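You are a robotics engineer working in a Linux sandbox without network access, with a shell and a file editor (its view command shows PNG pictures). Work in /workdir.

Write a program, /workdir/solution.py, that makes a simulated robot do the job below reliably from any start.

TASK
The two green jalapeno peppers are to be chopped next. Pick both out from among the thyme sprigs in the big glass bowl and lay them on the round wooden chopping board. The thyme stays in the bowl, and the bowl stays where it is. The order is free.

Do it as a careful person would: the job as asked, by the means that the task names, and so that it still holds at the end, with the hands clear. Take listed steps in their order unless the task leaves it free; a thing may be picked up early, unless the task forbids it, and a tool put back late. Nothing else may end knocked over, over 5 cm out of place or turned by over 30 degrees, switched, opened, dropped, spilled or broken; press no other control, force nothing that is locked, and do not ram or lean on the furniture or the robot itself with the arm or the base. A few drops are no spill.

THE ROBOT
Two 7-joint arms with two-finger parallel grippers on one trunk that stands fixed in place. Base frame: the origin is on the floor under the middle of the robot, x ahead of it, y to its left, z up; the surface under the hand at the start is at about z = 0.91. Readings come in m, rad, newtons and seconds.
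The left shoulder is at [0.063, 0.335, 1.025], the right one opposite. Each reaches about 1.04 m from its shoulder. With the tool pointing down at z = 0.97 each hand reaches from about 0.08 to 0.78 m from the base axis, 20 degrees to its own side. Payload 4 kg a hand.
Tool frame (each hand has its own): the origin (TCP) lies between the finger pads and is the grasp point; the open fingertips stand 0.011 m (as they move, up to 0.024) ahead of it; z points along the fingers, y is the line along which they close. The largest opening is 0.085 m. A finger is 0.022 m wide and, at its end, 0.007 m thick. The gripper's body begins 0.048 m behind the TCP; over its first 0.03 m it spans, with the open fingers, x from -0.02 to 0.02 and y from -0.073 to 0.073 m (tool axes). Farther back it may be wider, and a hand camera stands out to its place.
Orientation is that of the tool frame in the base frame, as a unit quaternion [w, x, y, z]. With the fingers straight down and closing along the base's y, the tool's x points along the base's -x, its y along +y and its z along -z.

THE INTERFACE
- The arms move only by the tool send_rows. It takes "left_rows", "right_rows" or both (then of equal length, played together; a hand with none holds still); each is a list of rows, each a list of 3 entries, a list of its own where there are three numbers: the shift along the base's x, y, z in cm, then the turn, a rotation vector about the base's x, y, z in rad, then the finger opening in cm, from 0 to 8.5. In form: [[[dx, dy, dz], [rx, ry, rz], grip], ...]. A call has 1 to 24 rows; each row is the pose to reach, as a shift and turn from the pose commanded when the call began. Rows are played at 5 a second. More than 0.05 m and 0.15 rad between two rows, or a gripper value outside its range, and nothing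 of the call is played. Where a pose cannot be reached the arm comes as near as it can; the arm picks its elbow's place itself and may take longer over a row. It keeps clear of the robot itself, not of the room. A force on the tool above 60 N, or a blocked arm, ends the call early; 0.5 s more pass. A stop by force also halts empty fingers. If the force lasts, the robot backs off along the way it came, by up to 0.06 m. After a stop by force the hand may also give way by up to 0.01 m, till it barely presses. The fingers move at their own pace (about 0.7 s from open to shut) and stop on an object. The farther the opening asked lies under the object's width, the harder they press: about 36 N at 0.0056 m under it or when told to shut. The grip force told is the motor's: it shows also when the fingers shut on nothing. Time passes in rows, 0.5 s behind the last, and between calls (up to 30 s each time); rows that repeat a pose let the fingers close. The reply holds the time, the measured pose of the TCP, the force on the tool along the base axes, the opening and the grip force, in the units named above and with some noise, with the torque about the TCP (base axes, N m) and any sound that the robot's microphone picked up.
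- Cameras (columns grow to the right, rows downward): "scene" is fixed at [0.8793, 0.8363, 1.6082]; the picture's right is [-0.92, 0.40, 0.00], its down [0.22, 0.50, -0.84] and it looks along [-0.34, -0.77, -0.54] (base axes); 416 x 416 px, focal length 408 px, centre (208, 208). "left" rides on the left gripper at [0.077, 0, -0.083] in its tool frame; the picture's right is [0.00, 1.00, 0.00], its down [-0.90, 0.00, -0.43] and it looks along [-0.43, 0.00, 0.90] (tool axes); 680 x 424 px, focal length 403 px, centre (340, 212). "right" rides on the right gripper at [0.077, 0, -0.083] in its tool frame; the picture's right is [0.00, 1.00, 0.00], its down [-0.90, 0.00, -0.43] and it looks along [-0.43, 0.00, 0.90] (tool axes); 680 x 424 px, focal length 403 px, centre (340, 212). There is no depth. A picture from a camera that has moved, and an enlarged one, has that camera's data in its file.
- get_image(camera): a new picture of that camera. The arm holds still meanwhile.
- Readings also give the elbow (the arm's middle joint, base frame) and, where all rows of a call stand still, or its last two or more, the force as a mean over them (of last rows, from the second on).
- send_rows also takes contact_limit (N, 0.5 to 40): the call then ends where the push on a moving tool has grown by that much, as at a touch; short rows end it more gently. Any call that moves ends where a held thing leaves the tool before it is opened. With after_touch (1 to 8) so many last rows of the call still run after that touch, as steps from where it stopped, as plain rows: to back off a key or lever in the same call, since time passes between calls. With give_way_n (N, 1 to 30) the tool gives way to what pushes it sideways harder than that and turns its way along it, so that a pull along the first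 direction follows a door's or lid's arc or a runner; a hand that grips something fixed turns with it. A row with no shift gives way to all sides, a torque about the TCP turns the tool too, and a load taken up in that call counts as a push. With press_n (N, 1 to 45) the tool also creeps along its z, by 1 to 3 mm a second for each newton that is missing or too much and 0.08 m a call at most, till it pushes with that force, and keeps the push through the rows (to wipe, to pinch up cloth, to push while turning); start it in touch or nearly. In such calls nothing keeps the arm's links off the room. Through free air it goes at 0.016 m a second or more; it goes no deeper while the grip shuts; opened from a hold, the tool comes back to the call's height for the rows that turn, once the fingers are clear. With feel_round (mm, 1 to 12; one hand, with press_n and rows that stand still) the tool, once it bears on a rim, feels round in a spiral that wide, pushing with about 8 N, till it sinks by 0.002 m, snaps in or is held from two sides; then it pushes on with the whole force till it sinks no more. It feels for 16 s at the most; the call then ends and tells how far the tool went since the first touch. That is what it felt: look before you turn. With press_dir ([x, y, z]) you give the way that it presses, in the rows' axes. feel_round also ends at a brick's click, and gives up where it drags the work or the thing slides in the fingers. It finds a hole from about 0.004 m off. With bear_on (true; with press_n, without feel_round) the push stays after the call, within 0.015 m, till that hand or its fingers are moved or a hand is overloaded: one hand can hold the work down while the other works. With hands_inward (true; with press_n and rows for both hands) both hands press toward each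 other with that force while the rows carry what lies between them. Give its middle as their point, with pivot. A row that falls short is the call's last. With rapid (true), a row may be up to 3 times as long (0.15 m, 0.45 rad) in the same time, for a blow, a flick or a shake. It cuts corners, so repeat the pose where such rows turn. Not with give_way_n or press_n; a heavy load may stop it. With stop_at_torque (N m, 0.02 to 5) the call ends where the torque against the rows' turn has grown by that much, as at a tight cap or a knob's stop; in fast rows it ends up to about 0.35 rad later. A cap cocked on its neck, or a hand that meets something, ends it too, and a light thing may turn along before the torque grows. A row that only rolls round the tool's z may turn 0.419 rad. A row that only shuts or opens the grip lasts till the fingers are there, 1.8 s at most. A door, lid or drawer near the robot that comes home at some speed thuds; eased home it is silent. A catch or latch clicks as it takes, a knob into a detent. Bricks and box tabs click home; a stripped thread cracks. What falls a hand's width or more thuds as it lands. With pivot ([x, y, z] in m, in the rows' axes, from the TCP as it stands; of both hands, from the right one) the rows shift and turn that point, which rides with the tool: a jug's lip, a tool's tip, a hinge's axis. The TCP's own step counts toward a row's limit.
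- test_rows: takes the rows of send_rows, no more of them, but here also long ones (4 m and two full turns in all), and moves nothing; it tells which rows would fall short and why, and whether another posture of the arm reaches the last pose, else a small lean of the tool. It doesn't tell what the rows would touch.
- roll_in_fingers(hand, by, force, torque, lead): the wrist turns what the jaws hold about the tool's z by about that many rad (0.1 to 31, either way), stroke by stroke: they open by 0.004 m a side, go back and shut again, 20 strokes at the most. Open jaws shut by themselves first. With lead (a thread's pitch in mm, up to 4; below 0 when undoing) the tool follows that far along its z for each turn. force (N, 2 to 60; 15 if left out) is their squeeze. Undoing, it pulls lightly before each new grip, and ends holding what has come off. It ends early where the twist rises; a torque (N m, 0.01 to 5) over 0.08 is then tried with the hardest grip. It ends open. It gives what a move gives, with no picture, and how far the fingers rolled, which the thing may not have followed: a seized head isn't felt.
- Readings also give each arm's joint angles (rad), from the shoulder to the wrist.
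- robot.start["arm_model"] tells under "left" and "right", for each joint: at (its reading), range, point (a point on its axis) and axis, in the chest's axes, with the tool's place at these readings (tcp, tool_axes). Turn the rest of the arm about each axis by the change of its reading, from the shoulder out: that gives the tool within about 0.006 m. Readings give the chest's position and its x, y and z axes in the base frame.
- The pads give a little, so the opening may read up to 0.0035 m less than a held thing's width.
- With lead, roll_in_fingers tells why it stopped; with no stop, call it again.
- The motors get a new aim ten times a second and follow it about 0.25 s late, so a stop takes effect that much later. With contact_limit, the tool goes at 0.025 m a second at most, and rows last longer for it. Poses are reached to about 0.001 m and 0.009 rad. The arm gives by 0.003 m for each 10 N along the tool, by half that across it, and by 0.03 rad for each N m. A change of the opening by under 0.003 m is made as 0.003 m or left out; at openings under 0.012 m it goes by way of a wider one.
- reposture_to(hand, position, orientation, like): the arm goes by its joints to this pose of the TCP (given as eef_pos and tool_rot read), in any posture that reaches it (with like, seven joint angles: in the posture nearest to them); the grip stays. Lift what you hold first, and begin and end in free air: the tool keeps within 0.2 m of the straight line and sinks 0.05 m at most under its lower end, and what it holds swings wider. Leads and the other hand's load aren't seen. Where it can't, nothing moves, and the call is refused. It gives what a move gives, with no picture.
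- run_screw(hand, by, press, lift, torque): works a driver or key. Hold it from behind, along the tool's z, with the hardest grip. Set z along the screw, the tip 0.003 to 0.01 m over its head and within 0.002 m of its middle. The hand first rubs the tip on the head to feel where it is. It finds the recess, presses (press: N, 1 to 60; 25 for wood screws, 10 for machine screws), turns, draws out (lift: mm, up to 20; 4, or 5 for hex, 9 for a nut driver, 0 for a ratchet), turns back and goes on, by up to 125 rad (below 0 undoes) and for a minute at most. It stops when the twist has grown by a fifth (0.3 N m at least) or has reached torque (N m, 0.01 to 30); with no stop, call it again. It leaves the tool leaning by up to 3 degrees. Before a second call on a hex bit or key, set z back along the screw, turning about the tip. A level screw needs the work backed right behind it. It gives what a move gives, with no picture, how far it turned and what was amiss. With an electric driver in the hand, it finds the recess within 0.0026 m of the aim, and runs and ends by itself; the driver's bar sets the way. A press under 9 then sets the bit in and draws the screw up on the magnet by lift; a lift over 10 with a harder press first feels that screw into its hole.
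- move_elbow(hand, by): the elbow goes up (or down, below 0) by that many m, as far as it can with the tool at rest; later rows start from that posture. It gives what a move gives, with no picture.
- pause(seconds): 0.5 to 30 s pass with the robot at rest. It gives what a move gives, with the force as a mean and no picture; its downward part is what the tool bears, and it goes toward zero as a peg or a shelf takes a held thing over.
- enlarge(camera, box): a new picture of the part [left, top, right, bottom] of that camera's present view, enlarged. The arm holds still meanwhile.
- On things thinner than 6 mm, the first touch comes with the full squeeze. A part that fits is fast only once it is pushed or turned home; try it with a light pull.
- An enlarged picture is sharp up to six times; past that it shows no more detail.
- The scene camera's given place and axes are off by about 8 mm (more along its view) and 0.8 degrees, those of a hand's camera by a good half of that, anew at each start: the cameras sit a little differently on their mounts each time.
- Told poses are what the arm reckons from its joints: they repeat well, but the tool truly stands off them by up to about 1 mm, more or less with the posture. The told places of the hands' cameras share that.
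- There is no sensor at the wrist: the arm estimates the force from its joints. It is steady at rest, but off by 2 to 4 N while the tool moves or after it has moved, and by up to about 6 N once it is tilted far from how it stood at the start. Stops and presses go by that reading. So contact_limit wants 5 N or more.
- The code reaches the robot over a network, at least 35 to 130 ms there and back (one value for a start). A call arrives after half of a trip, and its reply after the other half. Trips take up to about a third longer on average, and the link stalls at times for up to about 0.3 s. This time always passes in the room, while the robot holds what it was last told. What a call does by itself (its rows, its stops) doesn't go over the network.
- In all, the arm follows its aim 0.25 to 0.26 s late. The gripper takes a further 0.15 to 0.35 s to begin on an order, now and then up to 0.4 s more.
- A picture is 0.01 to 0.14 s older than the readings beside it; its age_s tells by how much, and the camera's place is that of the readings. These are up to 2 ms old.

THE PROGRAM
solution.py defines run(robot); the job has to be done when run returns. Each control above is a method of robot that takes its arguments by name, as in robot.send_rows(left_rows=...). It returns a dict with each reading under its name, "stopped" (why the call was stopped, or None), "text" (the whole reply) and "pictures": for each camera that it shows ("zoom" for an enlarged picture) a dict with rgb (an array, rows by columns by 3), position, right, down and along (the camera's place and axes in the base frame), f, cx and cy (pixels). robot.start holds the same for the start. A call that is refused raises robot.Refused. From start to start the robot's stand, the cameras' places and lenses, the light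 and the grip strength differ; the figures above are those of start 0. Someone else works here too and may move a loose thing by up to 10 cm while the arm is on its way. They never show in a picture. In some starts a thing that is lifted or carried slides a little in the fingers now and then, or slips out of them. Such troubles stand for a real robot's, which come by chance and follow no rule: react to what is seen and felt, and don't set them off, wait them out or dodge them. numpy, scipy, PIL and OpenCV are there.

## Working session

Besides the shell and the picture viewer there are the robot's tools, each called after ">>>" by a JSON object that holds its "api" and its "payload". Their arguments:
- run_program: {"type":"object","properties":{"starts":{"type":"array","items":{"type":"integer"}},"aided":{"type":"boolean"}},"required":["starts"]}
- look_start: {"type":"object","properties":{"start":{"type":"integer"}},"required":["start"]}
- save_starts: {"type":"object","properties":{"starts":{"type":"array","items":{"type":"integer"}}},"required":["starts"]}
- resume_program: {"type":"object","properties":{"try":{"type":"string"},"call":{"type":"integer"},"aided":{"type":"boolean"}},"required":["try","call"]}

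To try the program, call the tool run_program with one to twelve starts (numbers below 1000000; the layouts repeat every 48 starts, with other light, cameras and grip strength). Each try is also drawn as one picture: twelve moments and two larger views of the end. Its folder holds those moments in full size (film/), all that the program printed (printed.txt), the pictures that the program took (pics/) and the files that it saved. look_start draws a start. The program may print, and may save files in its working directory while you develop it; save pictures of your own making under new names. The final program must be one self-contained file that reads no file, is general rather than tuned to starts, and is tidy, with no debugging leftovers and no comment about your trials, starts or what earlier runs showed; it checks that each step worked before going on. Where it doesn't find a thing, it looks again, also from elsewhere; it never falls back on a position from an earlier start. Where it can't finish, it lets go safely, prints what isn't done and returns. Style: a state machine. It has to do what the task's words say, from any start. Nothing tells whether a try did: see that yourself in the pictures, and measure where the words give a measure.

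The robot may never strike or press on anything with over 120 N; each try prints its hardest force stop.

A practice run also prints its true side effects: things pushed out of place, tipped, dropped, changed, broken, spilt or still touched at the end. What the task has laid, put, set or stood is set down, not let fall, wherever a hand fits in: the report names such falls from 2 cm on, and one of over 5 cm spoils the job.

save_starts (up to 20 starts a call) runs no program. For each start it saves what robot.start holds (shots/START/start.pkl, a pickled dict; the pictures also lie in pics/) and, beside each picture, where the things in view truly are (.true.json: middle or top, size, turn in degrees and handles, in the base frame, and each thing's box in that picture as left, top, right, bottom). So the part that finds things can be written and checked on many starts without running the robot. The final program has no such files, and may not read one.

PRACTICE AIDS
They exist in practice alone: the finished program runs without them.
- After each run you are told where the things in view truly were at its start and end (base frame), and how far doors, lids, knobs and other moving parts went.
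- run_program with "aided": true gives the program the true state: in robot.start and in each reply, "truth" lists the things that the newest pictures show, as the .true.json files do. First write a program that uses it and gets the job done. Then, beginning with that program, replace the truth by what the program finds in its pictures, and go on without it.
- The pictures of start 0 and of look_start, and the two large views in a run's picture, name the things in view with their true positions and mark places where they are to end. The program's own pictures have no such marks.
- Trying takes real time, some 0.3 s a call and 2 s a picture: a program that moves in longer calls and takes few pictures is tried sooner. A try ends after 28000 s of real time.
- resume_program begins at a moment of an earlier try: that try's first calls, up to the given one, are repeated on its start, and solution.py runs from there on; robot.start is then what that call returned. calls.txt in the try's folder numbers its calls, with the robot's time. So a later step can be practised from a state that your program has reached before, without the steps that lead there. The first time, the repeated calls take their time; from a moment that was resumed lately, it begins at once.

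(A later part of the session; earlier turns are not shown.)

View /workdir/runs/021_start117/film.png

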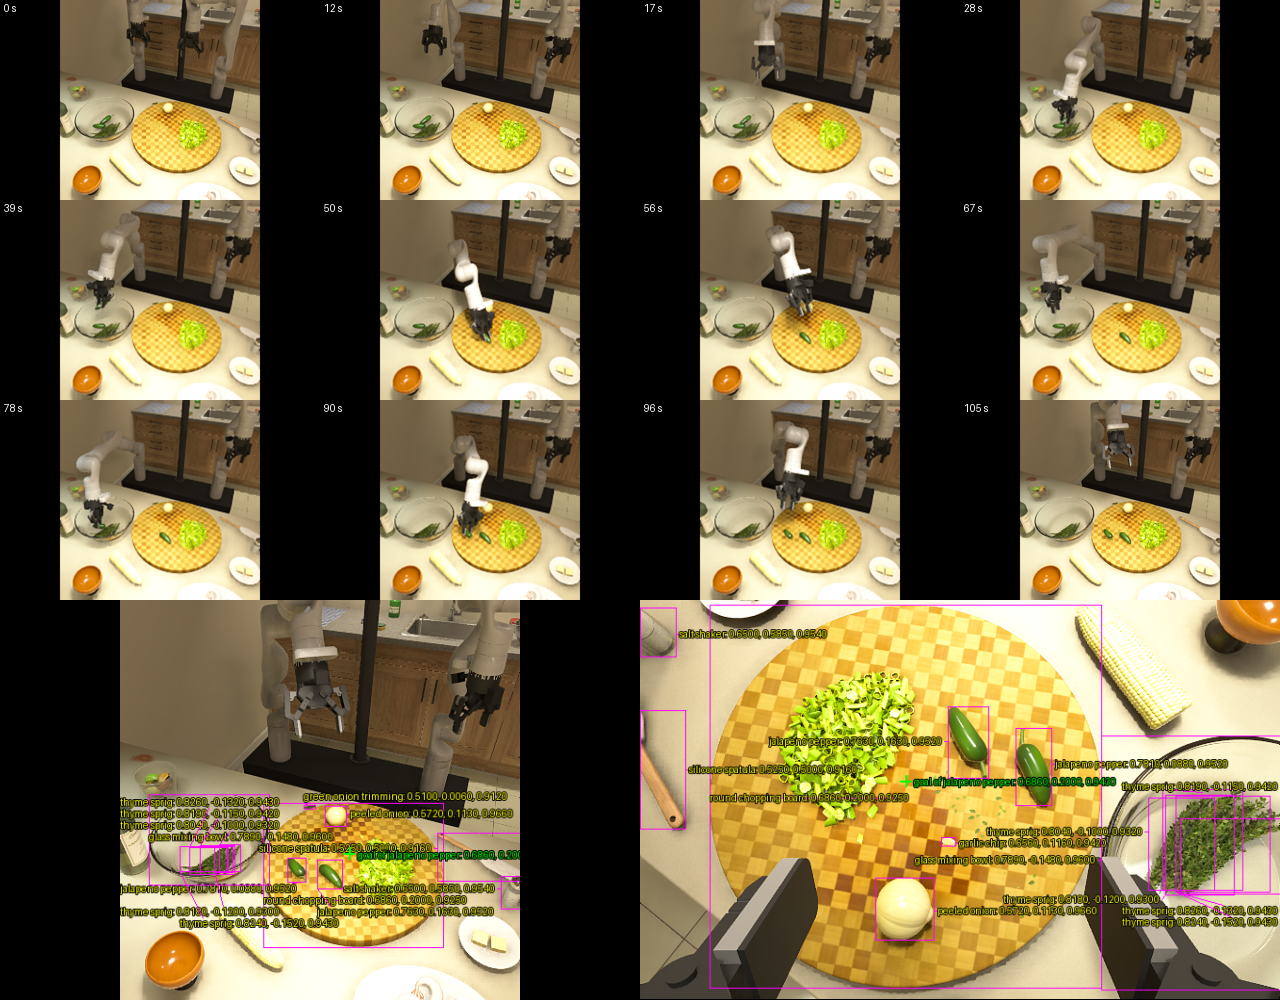

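>>> {"api": "run_program", "payload": {"starts": [1234,5021,17777,48213,90342,150007,271828,314159,482916,600613,777001,999983]}}

```text
start 1234: the program ran to its end; ended at 106 s after 74 calls; force stops 0; side effects: none; picture: runs/022_start1234/film.png
truly, at the start (base frame, m): jalapeno pepper middle [0.757, -0.18, 0.931], turned -78.0 degrees; round chopping board middle [0.636, 0.2, 0.925], turned -155.0 degrees; jalapeno pepper middle [0.701, -0.179, 0.93], turned -19.0 degrees; peeled onion middle [0.522, 0.113, 0.966], turned -89.0 degrees; green onion trimming middle [0.46, 0.006, 0.912], turned -55.0 degrees; garlic chip middle [0.606, 0.116, 0.942], turned -72.0 degrees; dishwasher program dial middle [0.383, 0.25, 0.777], turned to 0.0 degrees (shut 0.0, open 240.0); dishwasher start button middle [0.392, -0.03, 0.771], slid to -0.0 (shut 0.0, open 0.002); dishwasher power button middle [0.392, 0.31, 0.771], slid to -0.0 (shut 0.0, open 0.002); onion peel middle [0.555, -0.468, 0.958], turned -18.0 degrees; onion peel middle [0.54, -0.461, 0.93], turned -90.0 degrees; green onion trimming middle [0.563, -0.446, 0.916], turned -10.0 degrees; onion peel middle [0.57, -0.459, 0.934], turned -17.0 degrees; scrap tub middle [0.575, -0.465, 0.952], turned -90.0 degrees; glass mixing bowl middle [0.739, -0.148, 0.96], turned -90.0 degrees
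truly, at the end (base frame, m): jalapeno pepper middle [0.723, 0.08, 0.952], turned -115.0 degrees; round chopping board middle [0.636, 0.2, 0.925], turned -155.0 degrees; jalapeno pepper middle [0.716, 0.166, 0.952], turned 62.0 degrees; peeled onion middle [0.522, 0.113, 0.966], turned -89.0 degrees; garlic chip middle [0.606, 0.116, 0.942], turned -72.0 degrees; silicone spatula middle [0.475, 0.5, 0.916], turned 70.0 degrees; green onion trimming middle [0.46, 0.006, 0.912], turned -55.0 degrees; salt shaker middle [0.6, 0.585, 0.954], turned -90.0 degrees; glass mixing bowl middle [0.739, -0.148, 0.96], turned -90.0 degrees; thyme sprig middle [0.754, -0.1, 0.932], turned 4.0 degrees; thyme sprig middle [0.769, -0.115, 0.942], turned 1.0 degrees; thyme sprig middle [0.767, -0.12, 0.93], turned 1.0 degrees; dishwasher power button middle [0.392, 0.31, 0.771], slid to -0.0 (shut 0.0, open 0.002); thyme sprig middle [0.776, -0.131, 0.943], turned -6.0 degrees; thyme sprig middle [0.774, -0.151, 0.943], turned -16.0 degrees; dishwasher program dial middle [0.383, 0.25, 0.777], turned to 0.0 degrees (shut 0.0, open 240.0)
truly, parts that move: dishwasher program dial turns from 0 (shut) to 240 (open) degrees: 0 at the start, 0 to 0 on the way, 0 at the end; dishwasher start button slides from 0 (shut) to 2 (open) mm: -0 at the start, -0 to -0 on the way, -0 at the end; dishwasher power button slides from 0 (shut) to 2 (open) mm: -0 at the start, -0 to -0 on the way, -0 at the end
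Both peppers lie on the chopping board.

start 5021: the program ran to its end; ended at 110 s after 73 calls; force stops 0; side effects: none; picture: runs/022_start5021/film.png
truly, at the start (base frame, m): jalapeno pepper middle [0.757, -0.18, 0.931], turned -78.0 degrees; round chopping board middle [0.636, 0.2, 0.925], turned -155.0 degrees; jalapeno pepper middle [0.701, -0.179, 0.93], turned -19.0 degrees; peeled onion middle [0.522, 0.113, 0.966], turned -89.0 degrees; green onion trimming middle [0.46, 0.006, 0.912], turned -55.0 degrees; garlic chip middle [0.606, 0.116, 0.942], turned -72.0 degrees; dishwasher start button middle [0.392, -0.03, 0.771], slid to -0.0 (shut 0.0, open 0.002); dishwasher program dial middle [0.383, 0.25, 0.777], turned to 0.0 degrees (shut 0.0, open 240.0); onion peel middle [0.555, -0.468, 0.958], turned -18.0 degrees
truly, at the end (base frame, m): jalapeno pepper middle [0.728, 0.072, 0.952], turned -116.0 degrees; round chopping board middle [0.636, 0.2, 0.925], turned -155.0 degrees; jalapeno pepper middle [0.715, 0.155, 0.952], turned 60.0 degrees; peeled onion middle [0.522, 0.113, 0.966], turned -89.0 degrees; garlic chip middle [0.606, 0.116, 0.942], turned -72.0 degrees; silicone spatula middle [0.475, 0.5, 0.916], turned 70.0 degrees; green onion trimming middle [0.46, 0.006, 0.912], turned -55.0 degrees; salt shaker middle [0.6, 0.585, 0.954], turned -90.0 degrees; glass mixing bowl middle [0.739, -0.148, 0.96], turned -90.0 degrees; thyme sprig middle [0.754, -0.1, 0.932], turned 4.0 degrees; thyme sprig middle [0.769, -0.115, 0.942], turned 1.0 degrees; thyme sprig middle [0.768, -0.12, 0.93], turned 1.0 degrees; thyme sprig middle [0.776, -0.131, 0.943], turned -5.0 degrees; dishwasher power button middle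 [0.392, 0.31, 0.771], slid to -0.0 (shut 0.0, open 0.002); thyme sprig middle [0.776, -0.153, 0.943], turned -17.0 degrees; dishwasher program dial middle [0.383, 0.25, 0.777], turned to 0.0 degrees (shut 0.0, open 240.0)
truly, parts that move: dishwasher start button slides from 0 (shut) to 2 (open) mm: -0 at the start, -0 to -0 on the way, -0 at the end; dishwasher program dial turns from 0 (shut) to 240 (open) degrees: 0 at the start, 0 to 0 on the way, 0 at the end; dishwasher power button slides from 0 (shut) to 2 (open) mm: -0 at the start, -0 to -0 on the way, -0 at the end
Both peppers lie on the chopping board.

start 17777: the program ran to its end; ended at 108 s after 73 calls; force stops 0; side effects: none; picture: runs/022_start17777/film.png
truly, at the start (base frame, m): jalapeno pepper middle [0.757, -0.13, 0.931], turned -78.0 degrees; round chopping board middle [0.636, 0.25, 0.925], turned -155.0 degrees; jalapeno pepper middle [0.701, -0.129, 0.93], turned -19.0 degrees; peeled onion middle [0.522, 0.163, 0.966], turned -89.0 degrees; green onion trimming middle [0.46, 0.056, 0.912], turned -55.0 degrees; garlic chip middle [0.606, 0.166, 0.942], turned -72.0 degrees; dishwasher program dial middle [0.383, 0.3, 0.777], turned to 0.0 degrees (shut 0.0, open 240.0); dishwasher start button middle [0.392, 0.02, 0.771], slid to -0.0 (shut 0.0, open 0.002); onion peel middle [0.555, -0.418, 0.958], turned -18.0 degrees; onion peel middle [0.54, -0.411, 0.93], turned -90.0 degrees; green onion trimming middle [0.563, -0.396, 0.916], turned -10.0 degrees; onion peel middle [0.57, -0.409, 0.934], turned -17.0 degrees; scrap tub middle [0.575, -0.415, 0.952], turned -90.0 degrees; onion peel middle [0.562, -0.423, 0.938], turned -49.0 degrees;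 onion peel middle [0.572, -0.441, 0.965], turned 88.0 degrees; dishwasher power button middle [0.392, 0.36, 0.771], slid to -0.0 (shut 0.0, open 0.002)
truly, at the end (base frame, m): jalapeno pepper middle [0.722, 0.126, 0.953], turned -129.0 degrees; round chopping board middle [0.636, 0.25, 0.925], turned -155.0 degrees; jalapeno pepper middle [0.713, 0.21, 0.952], turned 61.0 degrees; peeled onion middle [0.522, 0.163, 0.966], turned -89.0 degrees; garlic chip middle [0.606, 0.166, 0.942], turned -72.0 degrees; silicone spatula middle [0.475, 0.55, 0.916], turned 70.0 degrees; green onion trimming middle [0.46, 0.056, 0.912], turned -55.0 degrees; glass mixing bowl middle [0.739, -0.098, 0.96], turned -90.0 degrees; thyme sprig middle [0.754, -0.05, 0.932], turned 4.0 degrees; salt shaker middle [0.6, 0.635, 0.954], turned -90.0 degrees; thyme sprig middle [0.769, -0.065, 0.942], turned 1.0 degrees; thyme sprig middle [0.768, -0.07, 0.93], turned 1.0 degrees; dishwasher power button middle [0.392, 0.36, 0.771], slid to -0.0 (shut 0.0, open 0.002); thyme sprig middle [0.776, -0.081, 0.943], turned -5.0 degrees; dishwasher program dial middle [0.383, 0.3, 0.777], turned to 0.0 degrees (shut 0.0, open 240.0); thyme sprig middle [0.776, -0.103, 0.943], turned -16.0 degrees
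truly, parts that move: dishwasher program dial turns from 0 (shut) to 240 (open) degrees: 0 at the start, 0 to 0 on the way, 0 at the end; dishwasher start button slides from 0 (shut) to 2 (open) mm: -0 at the start, -0 to -0 on the way, -0 at the end; dishwasher power button slides from 0 (shut) to 2 (open) mm: -0 at the start, -0 to -0 on the way, -0 at the end
Both peppers lie on the chopping board.

start 48213: the program ran to its end; ended at 107 s after 73 calls; force stops 0; side effects: none; picture: runs/022_start48213/film.png
truly, at the start (base frame, m): jalapeno pepper middle [0.807, -0.18, 0.931], turned -78.0 degrees; round chopping board middle [0.686, 0.2, 0.925], turned -155.0 degrees; jalapeno pepper middle [0.751, -0.179, 0.93], turned -19.0 degrees; peeled onion middle [0.572, 0.113, 0.966], turned -89.0 degrees; green onion trimming middle [0.51, 0.006, 0.912], turned -55.0 degrees; onion peel middle [0.605, -0.468, 0.958], turned -18.0 degrees; onion peel middle [0.59, -0.461, 0.93], turned -90.0 degrees; onion peel middle [0.62, -0.459, 0.934], turned -17.0 degrees; scrap tub middle [0.625, -0.465, 0.952], turned -90.0 degrees; onion peel middle [0.612, -0.473, 0.938], turned -49.0 degrees; onion peel middle [0.622, -0.491, 0.965], turned 88.0 degrees; garlic chip middle [0.656, 0.116, 0.942], turned -72.0 degrees; onion peel middle [0.643, -0.487, 0.949], turned 20.0 degrees; onion peel middle [0.619, -0.498, 0.93], turned 6.0 degrees; onion peel middle [0.654, -0.471, 0.933], turned -86.0 degrees; dishwasher program dial middle [0.433, 0.25, 0.777], turned to 0.0 degrees (shut 0.0, open 240.0)
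truly, at the end (base frame, m): jalapeno pepper middle [0.764, 0.061, 0.953], turned -114.0 degrees; round chopping board middle [0.686, 0.2, 0.925], turned -155.0 degrees; jalapeno pepper middle [0.766, 0.158, 0.952], turned 60.0 degrees; peeled onion middle [0.572, 0.113, 0.966], turned -89.0 degrees; garlic chip middle [0.656, 0.116, 0.942], turned -72.0 degrees; silicone spatula middle [0.525, 0.5, 0.916], turned 70.0 degrees; green onion trimming middle [0.51, 0.006, 0.912], turned -55.0 degrees; glass mixing bowl middle [0.789, -0.148, 0.96], turned -90.0 degrees; thyme sprig middle [0.804, -0.1, 0.932], turned 4.0 degrees; salt shaker middle [0.65, 0.585, 0.954], turned -90.0 degrees; thyme sprig middle [0.819, -0.115, 0.942], turned 1.0 degrees; thyme sprig middle [0.818, -0.12, 0.93], turned 1.0 degrees; thyme sprig middle [0.826, -0.132, 0.943], turned -4.0 degrees; dishwasher power button middle [0.442, 0.31, 0.771], slid to -0.0 (shut 0.0, open 0.002)
truly, parts that move: dishwasher program dial turns from 0 (shut) to 240 (open) degrees: 0 at the start, 0 to 0 on the way, 0 at the end; dishwasher power button slides from 0 (shut) to 2 (open) mm: -0 at the start, -0 to -0 on the way, -0 at the end
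Both peppers lie on the chopping board.

start 90342: the program ran to its end; ended at 108 s after 73 calls; force stops 0; side effects: none; picture: runs/022_start90342/film.png
truly, at the start (base frame, m): jalapeno pepper middle [0.807, -0.18, 0.931], turned -78.0 degrees; round chopping board middle [0.686, 0.2, 0.925], turned -155.0 degrees; jalapeno pepper middle [0.751, -0.179, 0.93], turned -19.0 degrees; peeled onion middle [0.572, 0.113, 0.966], turned -89.0 degrees; green onion trimming middle [0.51, 0.006, 0.912], turned -55.0 degrees; garlic chip middle [0.656, 0.116, 0.942], turned -72.0 degrees; dishwasher start button middle [0.442, -0.03, 0.771], slid to -0.0 (shut 0.0, open 0.002); dishwasher program dial middle [0.433, 0.25, 0.777], turned to 0.0 degrees (shut 0.0, open 240.0)
truly, at the end (base frame, m): jalapeno pepper middle [0.764, 0.07, 0.952], turned -113.0 degrees; round chopping board middle [0.686, 0.2, 0.925], turned -155.0 degrees; jalapeno pepper middle [0.76, 0.159, 0.952], turned 61.0 degrees; peeled onion middle [0.572, 0.113, 0.966], turned -89.0 degrees; garlic chip middle [0.656, 0.116, 0.942], turned -72.0 degrees; silicone spatula middle [0.525, 0.5, 0.916], turned 70.0 degrees; green onion trimming middle [0.51, 0.006, 0.912], turned -55.0 degrees; glass mixing bowl middle [0.789, -0.148, 0.96], turned -90.0 degrees; thyme sprig middle [0.804, -0.1, 0.932], turned 4.0 degrees; salt shaker middle [0.65, 0.585, 0.954], turned -90.0 degrees; thyme sprig middle [0.819, -0.115, 0.942], turned 1.0 degrees; thyme sprig middle [0.818, -0.12, 0.93], turned 1.0 degrees; thyme sprig middle [0.826, -0.132, 0.943], turned -4.0 degrees; dishwasher power button middle [0.442, 0.31, 0.771], slid to -0.0 (shut 0.0, open 0.002)
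truly, parts that move: dishwasher start button slides from 0 (shut) to 2 (open) mm: -0 at the start, -0 to -0 on the way, -0 at the end; dishwasher program dial turns from 0 (shut) to 240 (open) degrees: 0 at the start, 0 to 0 on the way, 0 at the end; dishwasher power button slides from 0 (shut) to 2 (open) mm: -0 at the start, -0 to -0 on the way, -0 at the end
Both peppers lie on the chopping board.

start 150007: the program ran to its end; ended at 102 s after 73 calls; force stops 0; side effects: none; picture: runs/022_start150007/film.png
truly, at the start (base frame, m): jalapeno pepper middle [0.757, -0.13, 0.931], turned -78.0 degrees; round chopping board middle [0.636, 0.25, 0.925], turned -155.0 degrees; jalapeno pepper middle [0.701, -0.129, 0.93], turned -19.0 degrees; peeled onion middle [0.522, 0.163, 0.966], turned -89.0 degrees; green onion trimming middle [0.46, 0.056, 0.912], turned -55.0 degrees; garlic chip middle [0.606, 0.166, 0.942], turned -72.0 degrees; onion peel middle [0.572, -0.441, 0.965], turned 89.0 degrees; onion peel middle [0.555, -0.418, 0.958], turned -18.0 degrees; onion peel middle [0.541, -0.411, 0.93], turned -90.0 degrees; onion peel middle [0.562, -0.423, 0.938], turned -49.0 degrees; onion peel middle [0.569, -0.448, 0.93], turned 6.0 degrees; scrap tub middle [0.575, -0.415, 0.952], turned -90.0 degrees; onion peel middle [0.593, -0.437, 0.949], turned 20.0 degrees; onion peel middle [0.57, -0.409, 0.934], turned -17.0 degrees; dishwasher start button middle [0.392, 0.02, 0.771], slid to -0.0 (shut 0.0, open 0.002); onion peel middle [0.604, -0.421, 0.933], turned -86.0 degrees
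truly, at the end (base frame, m): jalapeno pepper middle [0.719, 0.13, 0.952], turned -126.0 degrees; round chopping board middle [0.636, 0.25, 0.925], turned -155.0 degrees; jalapeno pepper middle [0.716, 0.216, 0.952], turned 63.0 degrees; peeled onion middle [0.522, 0.163, 0.966], turned -89.0 degrees; garlic chip middle [0.606, 0.166, 0.942], turned -72.0 degrees; silicone spatula middle [0.475, 0.55, 0.916], turned 70.0 degrees; green onion trimming middle [0.46, 0.056, 0.912], turned -55.0 degrees; glass mixing bowl middle [0.739, -0.098, 0.96], turned -90.0 degrees; salt shaker middle [0.6, 0.635, 0.954], turned -90.0 degrees; thyme sprig middle [0.754, -0.05, 0.932], turned 4.0 degrees; thyme sprig middle [0.769, -0.065, 0.942], turned 1.0 degrees; dishwasher power button middle [0.392, 0.36, 0.771], slid to -0.0 (shut 0.0, open 0.002); dishwasher program dial middle [0.383, 0.3, 0.777], turned to 0.0 degrees (shut 0.0, open 240.0); thyme sprig middle [0.768, -0.07, 0.93], turned 1.0 degrees; thyme sprig middle [0.776, -0.081, 0.943], turned -4.0 degrees; thyme sprig middle [0.773, -0.102, 0.943], turned -15.0 degrees
truly, parts that move: dishwasher start button slides from 0 (shut) to 2 (open) mm: -0 at the start, -0 to -0 on the way, -0 at the end; kitchen scale tare button slides from 0 (shut) to 2 (open) mm: -0 at the start, -0 to -0 on the way, -0 at the end; dishwasher power button slides from 0 (shut) to 2 (open) mm: -0 at the start, -0 to -0 on the way, -0 at the end; dishwasher program dial turns from 0 (shut) to 240 (open) degrees: 0 at the start, 0 to 0 on the way, 0 at the end
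Both peppers lie on the chopping board.

start 271828: the program ran to its end; ended at 106 s after 73 calls; force stops 0; side effects: none; picture: runs/022_start271828/film.png
truly, at the start (base frame, m): jalapeno pepper middle [0.757, -0.18, 0.931], turned -78.0 degrees; round chopping board middle [0.636, 0.2, 0.925], turned -155.0 degrees; jalapeno pepper middle [0.701, -0.179, 0.93], turned -19.0 degrees; peeled onion middle [0.522, 0.113, 0.966], turned -89.0 degrees; green onion trimming middle [0.46, 0.006, 0.912], turned -55.0 degrees; garlic chip middle [0.606, 0.116, 0.942], turned -72.0 degrees; dishwasher program dial middle [0.383, 0.25, 0.777], turned to 0.0 degrees (shut 0.0, open 240.0); dishwasher start button middle [0.392, -0.03, 0.771], slid to -0.0 (shut 0.0, open 0.002); dishwasher power button middle [0.392, 0.31, 0.771], slid to -0.0 (shut 0.0, open 0.002); onion peel middle [0.555, -0.468, 0.958], turned -18.0 degrees; onion peel middle [0.54, -0.461, 0.93], turned -90.0 degrees; glass mixing bowl middle [0.739, -0.148, 0.96], turned -90.0 degrees; green onion trimming middle [0.563, -0.446, 0.916], turned -10.0 degrees
truly, at the end (base frame, m): jalapeno pepper middle [0.719, 0.074, 0.952], turned -116.0 degrees; round chopping board middle [0.636, 0.2, 0.925], turned -155.0 degrees; jalapeno pepper middle [0.71, 0.155, 0.952], turned 62.0 degrees; peeled onion middle [0.522, 0.113, 0.966], turned -89.0 degrees; garlic chip middle [0.606, 0.116, 0.942], turned -72.0 degrees; silicone spatula middle [0.475, 0.5, 0.916], turned 70.0 degrees; green onion trimming middle [0.46, 0.006, 0.912], turned -55.0 degrees; salt shaker middle [0.6, 0.585, 0.954], turned -90.0 degrees; glass mixing bowl middle [0.739, -0.148, 0.96],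 turned -90.0 degrees; thyme sprig middle [0.754, -0.1, 0.932], turned 4.0 degrees; thyme sprig middle [0.769, -0.115, 0.942], turned 1.0 degrees; thyme sprig middle [0.768, -0.12, 0.93], turned 1.0 degrees; dishwasher power button middle [0.392, 0.31, 0.771], slid to -0.0 (shut 0.0, open 0.002); thyme sprig middle [0.776, -0.131, 0.943], turned -4.0 degrees; thyme sprig middle [0.774, -0.152, 0.943], turned -16.0 degrees; dishwasher program dial middle [0.383, 0.25, 0.777], turned to 0.0 degrees (shut 0.0, open 240.0)
truly, parts that move: dishwasher program dial turns from 0 (shut) to 240 (open) degrees: 0 at the start, 0 to 0 on the way, 0 at the end; dishwasher start button slides from 0 (shut) to 2 (open) mm: -0 at the start, -0 to -0 on the way, -0 at the end; dishwasher power button slides from 0 (shut) to 2 (open) mm: -0 at the start, -0 to -0 on the way, -0 at the end
Both peppers lie on the chopping board.

start 314159: the program ran to its end; ended at 104 s after 74 calls; force stops 0; side effects: none; picture: runs/022_start314159/film.png
truly, at the start (base frame, m): jalapeno pepper middle [0.757, -0.18, 0.931], turned -78.0 degrees; round chopping board middle [0.636, 0.2, 0.925], turned -155.0 degrees; jalapeno pepper middle [0.701, -0.179, 0.93], turned -19.0 degrees; peeled onion middle [0.522, 0.113, 0.966], turned -89.0 degrees; green onion trimming middle [0.46, 0.006, 0.912], turned -55.0 degrees; garlic chip middle [0.606, 0.116, 0.942], turned -72.0 degrees; onion peel middle [0.555, -0.468, 0.958], turned -18.0 degrees; onion peel middle [0.541, -0.461, 0.93], turned -90.0 degrees; green onion trimming middle [0.563, -0.446, 0.916], turned -10.0 degrees; scrap tub middle [0.575, -0.465, 0.952], turned -90.0 degrees; onion peel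 middle [0.57, -0.459, 0.934], turned -17.0 degrees; onion peel middle [0.562, -0.473, 0.938], turned -49.0 degrees; onion peel middle [0.572, -0.491, 0.965], turned 89.0 degrees; glass mixing bowl middle [0.739, -0.148, 0.96], turned -90.0 degrees; onion peel middle [0.593, -0.487, 0.949], turned 20.0 degrees; onion peel middle [0.604, -0.471, 0.933], turned -86.0 degrees
truly, at the end (base frame, m): jalapeno pepper middle [0.72, 0.078, 0.952], turned -127.0 degrees; round chopping board middle [0.636, 0.2, 0.925], turned -155.0 degrees; jalapeno pepper middle [0.718, 0.161, 0.952], turned 60.0 degrees; peeled onion middle [0.522, 0.113, 0.966], turned -89.0 degrees; garlic chip middle [0.606, 0.116, 0.942], turned -72.0 degrees; silicone spatula middle [0.475, 0.5, 0.916], turned 70.0 degrees; green onion trimming middle [0.46, 0.006, 0.912], turned -55.0 degrees; salt shaker middle [0.6, 0.585, 0.954], turned -90.0 degrees; thyme sprig middle [0.754, -0.1, 0.932], turned 4.0 degrees; glass mixing bowl middle [0.739, -0.148, 0.96], turned -90.0 degrees; thyme sprig middle [0.769, -0.115, 0.942], turned 1.0 degrees; thyme sprig middle [0.768, -0.12, 0.93], turned 1.0 degrees; thyme sprig middle [0.776, -0.131, 0.943], turned -4.0 degrees; dishwasher power button middle [0.392, 0.31, 0.771], slid to -0.0 (shut 0.0, open 0.002); thyme sprig middle [0.774, -0.152, 0.943], turned -15.0 degrees; dishwasher program dial middle [0.383, 0.25, 0.777], turned to 0.0 degrees (shut 0.0, open 240.0)
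truly, parts that move: dishwasher power button slides from 0 (shut) to 2 (open) mm: -0 at the start, -0 to -0 on the way, -0 at the end; dishwasher program dial turns from 0 (shut) to 240 (open) degrees: 0 at the start, 0 to 0 on the way, 0 at the end
Both peppers lie on the chopping board.

start 482916: the program ran to its end; ended at 108 s after 74 calls; force stops 0; side effects: none; picture: runs/022_start482916/film.png
truly, at the start (base frame, m): jalapeno pepper middle [0.757, -0.13, 0.931], turned -78.0 degrees; round chopping board middle [0.636, 0.25, 0.925], turned -155.0 degrees; jalapeno pepper middle [0.701, -0.129, 0.93], turned -19.0 degrees; peeled onion middle [0.522, 0.163, 0.966], turned -89.0 degrees; green onion trimming middle [0.46, 0.056, 0.912], turned -55.0 degrees; garlic chip middle [0.606, 0.166, 0.942], turned -72.0 degrees; onion peel middle [0.555, -0.418, 0.958], turned -18.0 degrees; onion peel middle [0.54, -0.411, 0.93], turned -90.0 degrees; green onion trimming middle [0.563, -0.396, 0.916], turned -10.0 degrees; onion peel middle [0.57, -0.409, 0.934], turned -17.0 degrees; dishwasher start button middle [0.392, 0.02, 0.771], slid to -0.0 (shut 0.0, open 0.002); scrap tub middle [0.575, -0.415, 0.952], turned -90.0 degrees; onion peel middle [0.562, -0.423, 0.938], turned -49.0 degrees; dishwasher program dial middle [0.383, 0.3, 0.777], turned to 0.0 degrees (shut 0.0, open 240.0); onion peel middle [0.572, -0.441, 0.965], turned 88.0 degrees; onion peel middle [0.593, -0.437, 0.949], turned 20.0 degrees
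truly, at the end (base frame, m): jalapeno pepper middle [0.727, 0.138, 0.952], turned -126.0 degrees; round chopping board middle [0.636, 0.25, 0.925], turned -155.0 degrees; jalapeno pepper middle [0.716, 0.215, 0.952], turned 60.0 degrees; peeled onion middle [0.522, 0.163, 0.966], turned -89.0 degrees; garlic chip middle [0.606, 0.166, 0.942], turned -72.0 degrees; silicone spatula middle [0.475, 0.55, 0.916], turned 70.0 degrees; green onion trimming middle [0.46, 0.056, 0.912], turned -55.0 degrees; glass mixing bowl middle [0.739, -0.098, 0.96], turned -90.0 degrees; thyme sprig middle [0.754, -0.05, 0.932], turned 4.0 degrees; salt shaker middle [0.6, 0.635, 0.954], turned -90.0 degrees; thyme sprig middle [0.769, -0.065, 0.942], turned 1.0 degrees; dishwasher power button middle [0.392, 0.36, 0.771], slid to -0.0 (shut 0.0, open 0.002); dishwasher program dial middle [0.383, 0.3, 0.777], turned to 0.0 degrees (shut 0.0, open 240.0); thyme sprig middle [0.768, -0.07, 0.93], turned 1.0 degrees; thyme sprig middle [0.776, -0.081, 0.943], turned -4.0 degrees; thyme sprig middle [0.774, -0.102, 0.943], turned -16.0 degrees
truly, parts that move: dishwasher start button slides from 0 (shut) to 2 (open) mm: -0 at the start, -0 to -0 on the way, -0 at the end; dishwasher program dial turns from 0 (shut) to 240 (open) degrees: 0 at the start, 0 to 0 on the way, 0 at the end; dishwasher power button slides from 0 (shut) to 2 (open) mm: -0 at the start, -0 to -0 on the way, -0 at the end
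Both peppers lie on the chopping board.

start 600613: the program ran to its end; ended at 108 s after 74 calls; force stops 0; side effects: none; picture: runs/022_start600613/film.png
truly, at the start (base frame, m): jalapeno pepper middle [0.707, -0.18, 0.931], turned -78.0 degrees; round chopping board middle [0.586, 0.2, 0.925], turned -155.0 degrees; jalapeno pepper middle [0.651, -0.179, 0.93], turned -19.0 degrees; peeled onion middle [0.472, 0.113, 0.966], turned -89.0 degrees; green onion trimming middle [0.41, 0.006, 0.912], turned -55.0 degrees; garlic chip middle [0.556, 0.116, 0.942], turned -72.0 degrees; onion peel middle [0.505, -0.468, 0.958], turned -18.0 degrees; onion peel middle [0.49, -0.461, 0.93], turned -90.0 degrees; dishwasher program dial middle [0.333, 0.25, 0.777], turned to 0.0 degrees (shut 0.0, open 240.0); glass mixing bowl middle [0.689, -0.148, 0.96], turned -90.0 degrees; scrap tub middle [0.525, -0.465, 0.952], turned -90.0 degrees; green onion trimming middle [0.513, -0.446, 0.916], turned -10.0 degrees; onion peel middle [0.52, -0.459, 0.934], turned -17.0 degrees; onion peel middle [0.512, -0.473, 0.938], turned -49.0 degrees; onion peel middle [0.522, -0.491, 0.965], turned 88.0 degrees
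truly, at the end (base frame, m): jalapeno pepper middle [0.663, 0.072, 0.953], turned -115.0 degrees; round chopping board middle [0.586, 0.2, 0.925], turned -155.0 degrees; jalapeno pepper middle [0.665, 0.164, 0.952], turned 62.0 degrees; peeled onion middle [0.472, 0.113, 0.966], turned -89.0 degrees; garlic chip middle [0.556, 0.116, 0.942], turned -72.0 degrees; silicone spatula middle [0.425, 0.5, 0.916], turned 70.0 degrees; salt shaker middle [0.55, 0.585, 0.954], turned -90.0 degrees; green onion trimming middle [0.41, 0.006, 0.912], turned -55.0 degrees; thyme sprig middle [0.704, -0.1, 0.932], turned 4.0 degrees; glass mixing bowl middle [0.689, -0.148, 0.96], turned -90.0 degrees; thyme sprig middle [0.719, -0.115, 0.942], turned 1.0 degrees; hob front left knob middle [0.49, 0.715, 0.93], turned to 0.0 degrees (shut 0.0, open 160.0); thyme sprig middle [0.717, -0.12, 0.93], turned 1.0 degrees; thyme sprig middle [0.726, -0.132, 0.943], turned -5.0 degrees; butter pat middle [0.684, 0.526, 0.923]; dishwasher program dial middle [0.333, 0.25, 0.777], turned to 0.0 degrees (shut 0.0, open 240.0)
truly, parts that move: dishwasher program dial turns from 0 (shut) to 240 (open) degrees: 0 at the start, 0 to 0 on the way, 0 at the end; hob front left knob turns from 0 (shut) to 160 (open) degrees: 0 at the start, 0 to 0 on the way, 0 at the end
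Both peppers lie on the chopping board.

start 777001: the program ran to its end; ended at 104 s after 72 calls; force stops 0; side effects: none; picture: runs/022_start777001/film.png
truly, at the start (base frame, m): jalapeno pepper middle [0.757, -0.23, 0.931], turned -78.0 degrees; round chopping board middle [0.636, 0.15, 0.925], turned -155.0 degrees; jalapeno pepper middle [0.701, -0.229, 0.93], turned -19.0 degrees; peeled onion middle [0.522, 0.063, 0.966], turned -89.0 degrees; green onion trimming middle [0.46, -0.044, 0.912], turned -55.0 degrees; garlic chip middle [0.606, 0.066, 0.942], turned -72.0 degrees; dishwasher program dial middle [0.383, 0.2, 0.777], turned to 0.0 degrees (shut 0.0, open 240.0); dishwasher start button middle [0.392, -0.08, 0.771], slid to -0.0 (shut 0.0, open 0.002); dishwasher power button middle [0.392, 0.26, 0.771], slid to -0.0 (shut 0.0, open 0.002)
truly, at the end (base frame, m): jalapeno pepper middle [0.724, 0.032, 0.953], turned -114.0 degrees; round chopping board middle [0.636, 0.15, 0.925], turned -155.0 degrees; jalapeno pepper middle [0.715, 0.116, 0.952], turned 61.0 degrees; peeled onion middle [0.522, 0.063, 0.966], turned -89.0 degrees; garlic chip middle [0.606, 0.066, 0.942], turned -72.0 degrees; silicone spatula middle [0.475, 0.45, 0.916], turned 70.0 degrees; salt shaker middle [0.6, 0.535, 0.954], turned -90.0 degrees; green onion trimming middle [0.46, -0.044, 0.912], turned -55.0 degrees; thyme sprig middle [0.754, -0.15, 0.932], turned 4.0 degrees; glass mixing bowl middle [0.739, -0.198, 0.96], turned -90.0 degrees; thyme sprig middle [0.769, -0.165, 0.942], turned 1.0 degrees; thyme sprig middle [0.768, -0.17, 0.93], turned 1.0 degrees; thyme sprig middle [0.776, -0.181, 0.943], turned -4.0 degrees
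truly, parts that move: dishwasher program dial turns from 0 (shut) to 240 (open) degrees: 0 at the start, 0 to 0 on the way, 0 at the end; dishwasher start button slides from 0 (shut) to 2 (open) mm: -0 at the start, -0 to -0 on the way, -0 at the end; dishwasher power button slides from 0 (shut) to 2 (open) mm: -0 at the start, -0 to -0 on the way, -0 at the end
Both peppers lie on the chopping board.

start 999983: the program ran to its end; ended at 107 s after 72 calls; force stops 0; side effects: none; picture: runs/022_start999983/film.png
truly, at the start (base frame, m): jalapeno pepper middle [0.757, -0.18, 0.931], turned -78.0 degrees; round chopping board middle [0.636, 0.2, 0.925], turned -155.0 degrees; jalapeno pepper middle [0.701, -0.179, 0.93], turned -19.0 degrees; peeled onion middle [0.522, 0.113, 0.966], turned -89.0 degrees; green onion trimming middle [0.46, 0.006, 0.912], turned -55.0 degrees; onion peel middle [0.555, -0.468, 0.958], turned -18.0 degrees; onion peel middle [0.54, -0.461, 0.93], turned -90.0 degrees; garlic chip middle [0.606, 0.116, 0.942], turned -72.0 degrees; scrap tub middle [0.575, -0.465, 0.952], turned -90.0 degrees; onion peel middle [0.57, -0.459, 0.934], turned -17.0 degrees; green onion trimming middle [0.563, -0.446, 0.916], turned -10.0 degrees; onion peel middle [0.562, -0.473, 0.938], turned -49.0 degrees; onion peel middle [0.572, -0.491, 0.965], turned 88.0 degrees; onion peel middle [0.593, -0.487, 0.949], turned 20.0 degrees; onion peel middle [0.604, -0.471, 0.933], turned -86.0 degrees; onion peel middle [0.569, -0.498, 0.93], turned 6.0 degrees
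truly, at the end (base frame, m): jalapeno pepper middle [0.717, 0.073, 0.952], turned -127.0 degrees; round chopping board middle [0.636, 0.2, 0.925], turned -155.0 degrees; jalapeno pepper middle [0.712, 0.161, 0.952], turned 61.0 degrees; peeled onion middle [0.522, 0.113, 0.966], turned -89.0 degrees; garlic chip middle [0.606, 0.116, 0.942], turned -72.0 degrees; silicone spatula middle [0.475, 0.5, 0.916], turned 70.0 degrees; green onion trimming middle [0.46, 0.006, 0.912], turned -55.0 degrees; salt shaker middle [0.6, 0.585, 0.954], turned -90.0 degrees; glass mixing bowl middle [0.739, -0.148, 0.96], turned -90.0 degrees; thyme sprig middle [0.754, -0.1, 0.932], turned 5.0 degrees; thyme sprig middle [0.769, -0.115, 0.942], turned 1.0 degrees; thyme sprig middle [0.768, -0.12, 0.93], turned 1.0 degrees; dishwasher power button middle [0.392, 0.31, 0.771], slid to -0.0 (shut 0.0, open 0.002); thyme sprig middle [0.776, -0.131, 0.943], turned -4.0 degrees; thyme sprig middle [0.774, -0.152, 0.943], turned -15.0 degrees; dishwasher program dial middle [0.383, 0.25, 0.777], turned to 0.0 degrees (shut 0.0, open 240.0)
truly, parts that move: dishwasher power button slides from 0 (shut) to 2 (open) mm: -0 at the start, -0 to -0 on the way, -0 at the end; dishwasher program dial turns from 0 (shut) to 240 (open) degrees: 0 at the start, 0 to 0 on the way, 0 at the end
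Both peppers lie on the chopping board.
```

```bash
cd /workdir && cmp solution.py runs/022_start999983/solution.py && echo "final file is the tested one" && grep -n "#" solution.py && tail -4 solution.py
```

```text
final file is the tested one
17:# Shapes of the things.
36:# Shape of the right arm; the camera's place is in the tool frame.
47:# How the work is done.
65:# ---------------------------------------------------------------- geometry
186:# In the tool frame: the fingers' ends over their whole stroke on a pepper,
188:# the parts of the open fingers that dip in among the things,
192:# a held pepper, with its stem at either end,
197:# and the outline of knuckles, body, plug, flange, camera and wrist housing.
226:# ---------------------------------------------------------------- seeing
540:# ---------------------------------------------------------------- planning
644:# ---------------------------------------------------------------- moving
781:# ---------------------------------------------------------------- the job


def run(robot):
    Job(robot).run()
```

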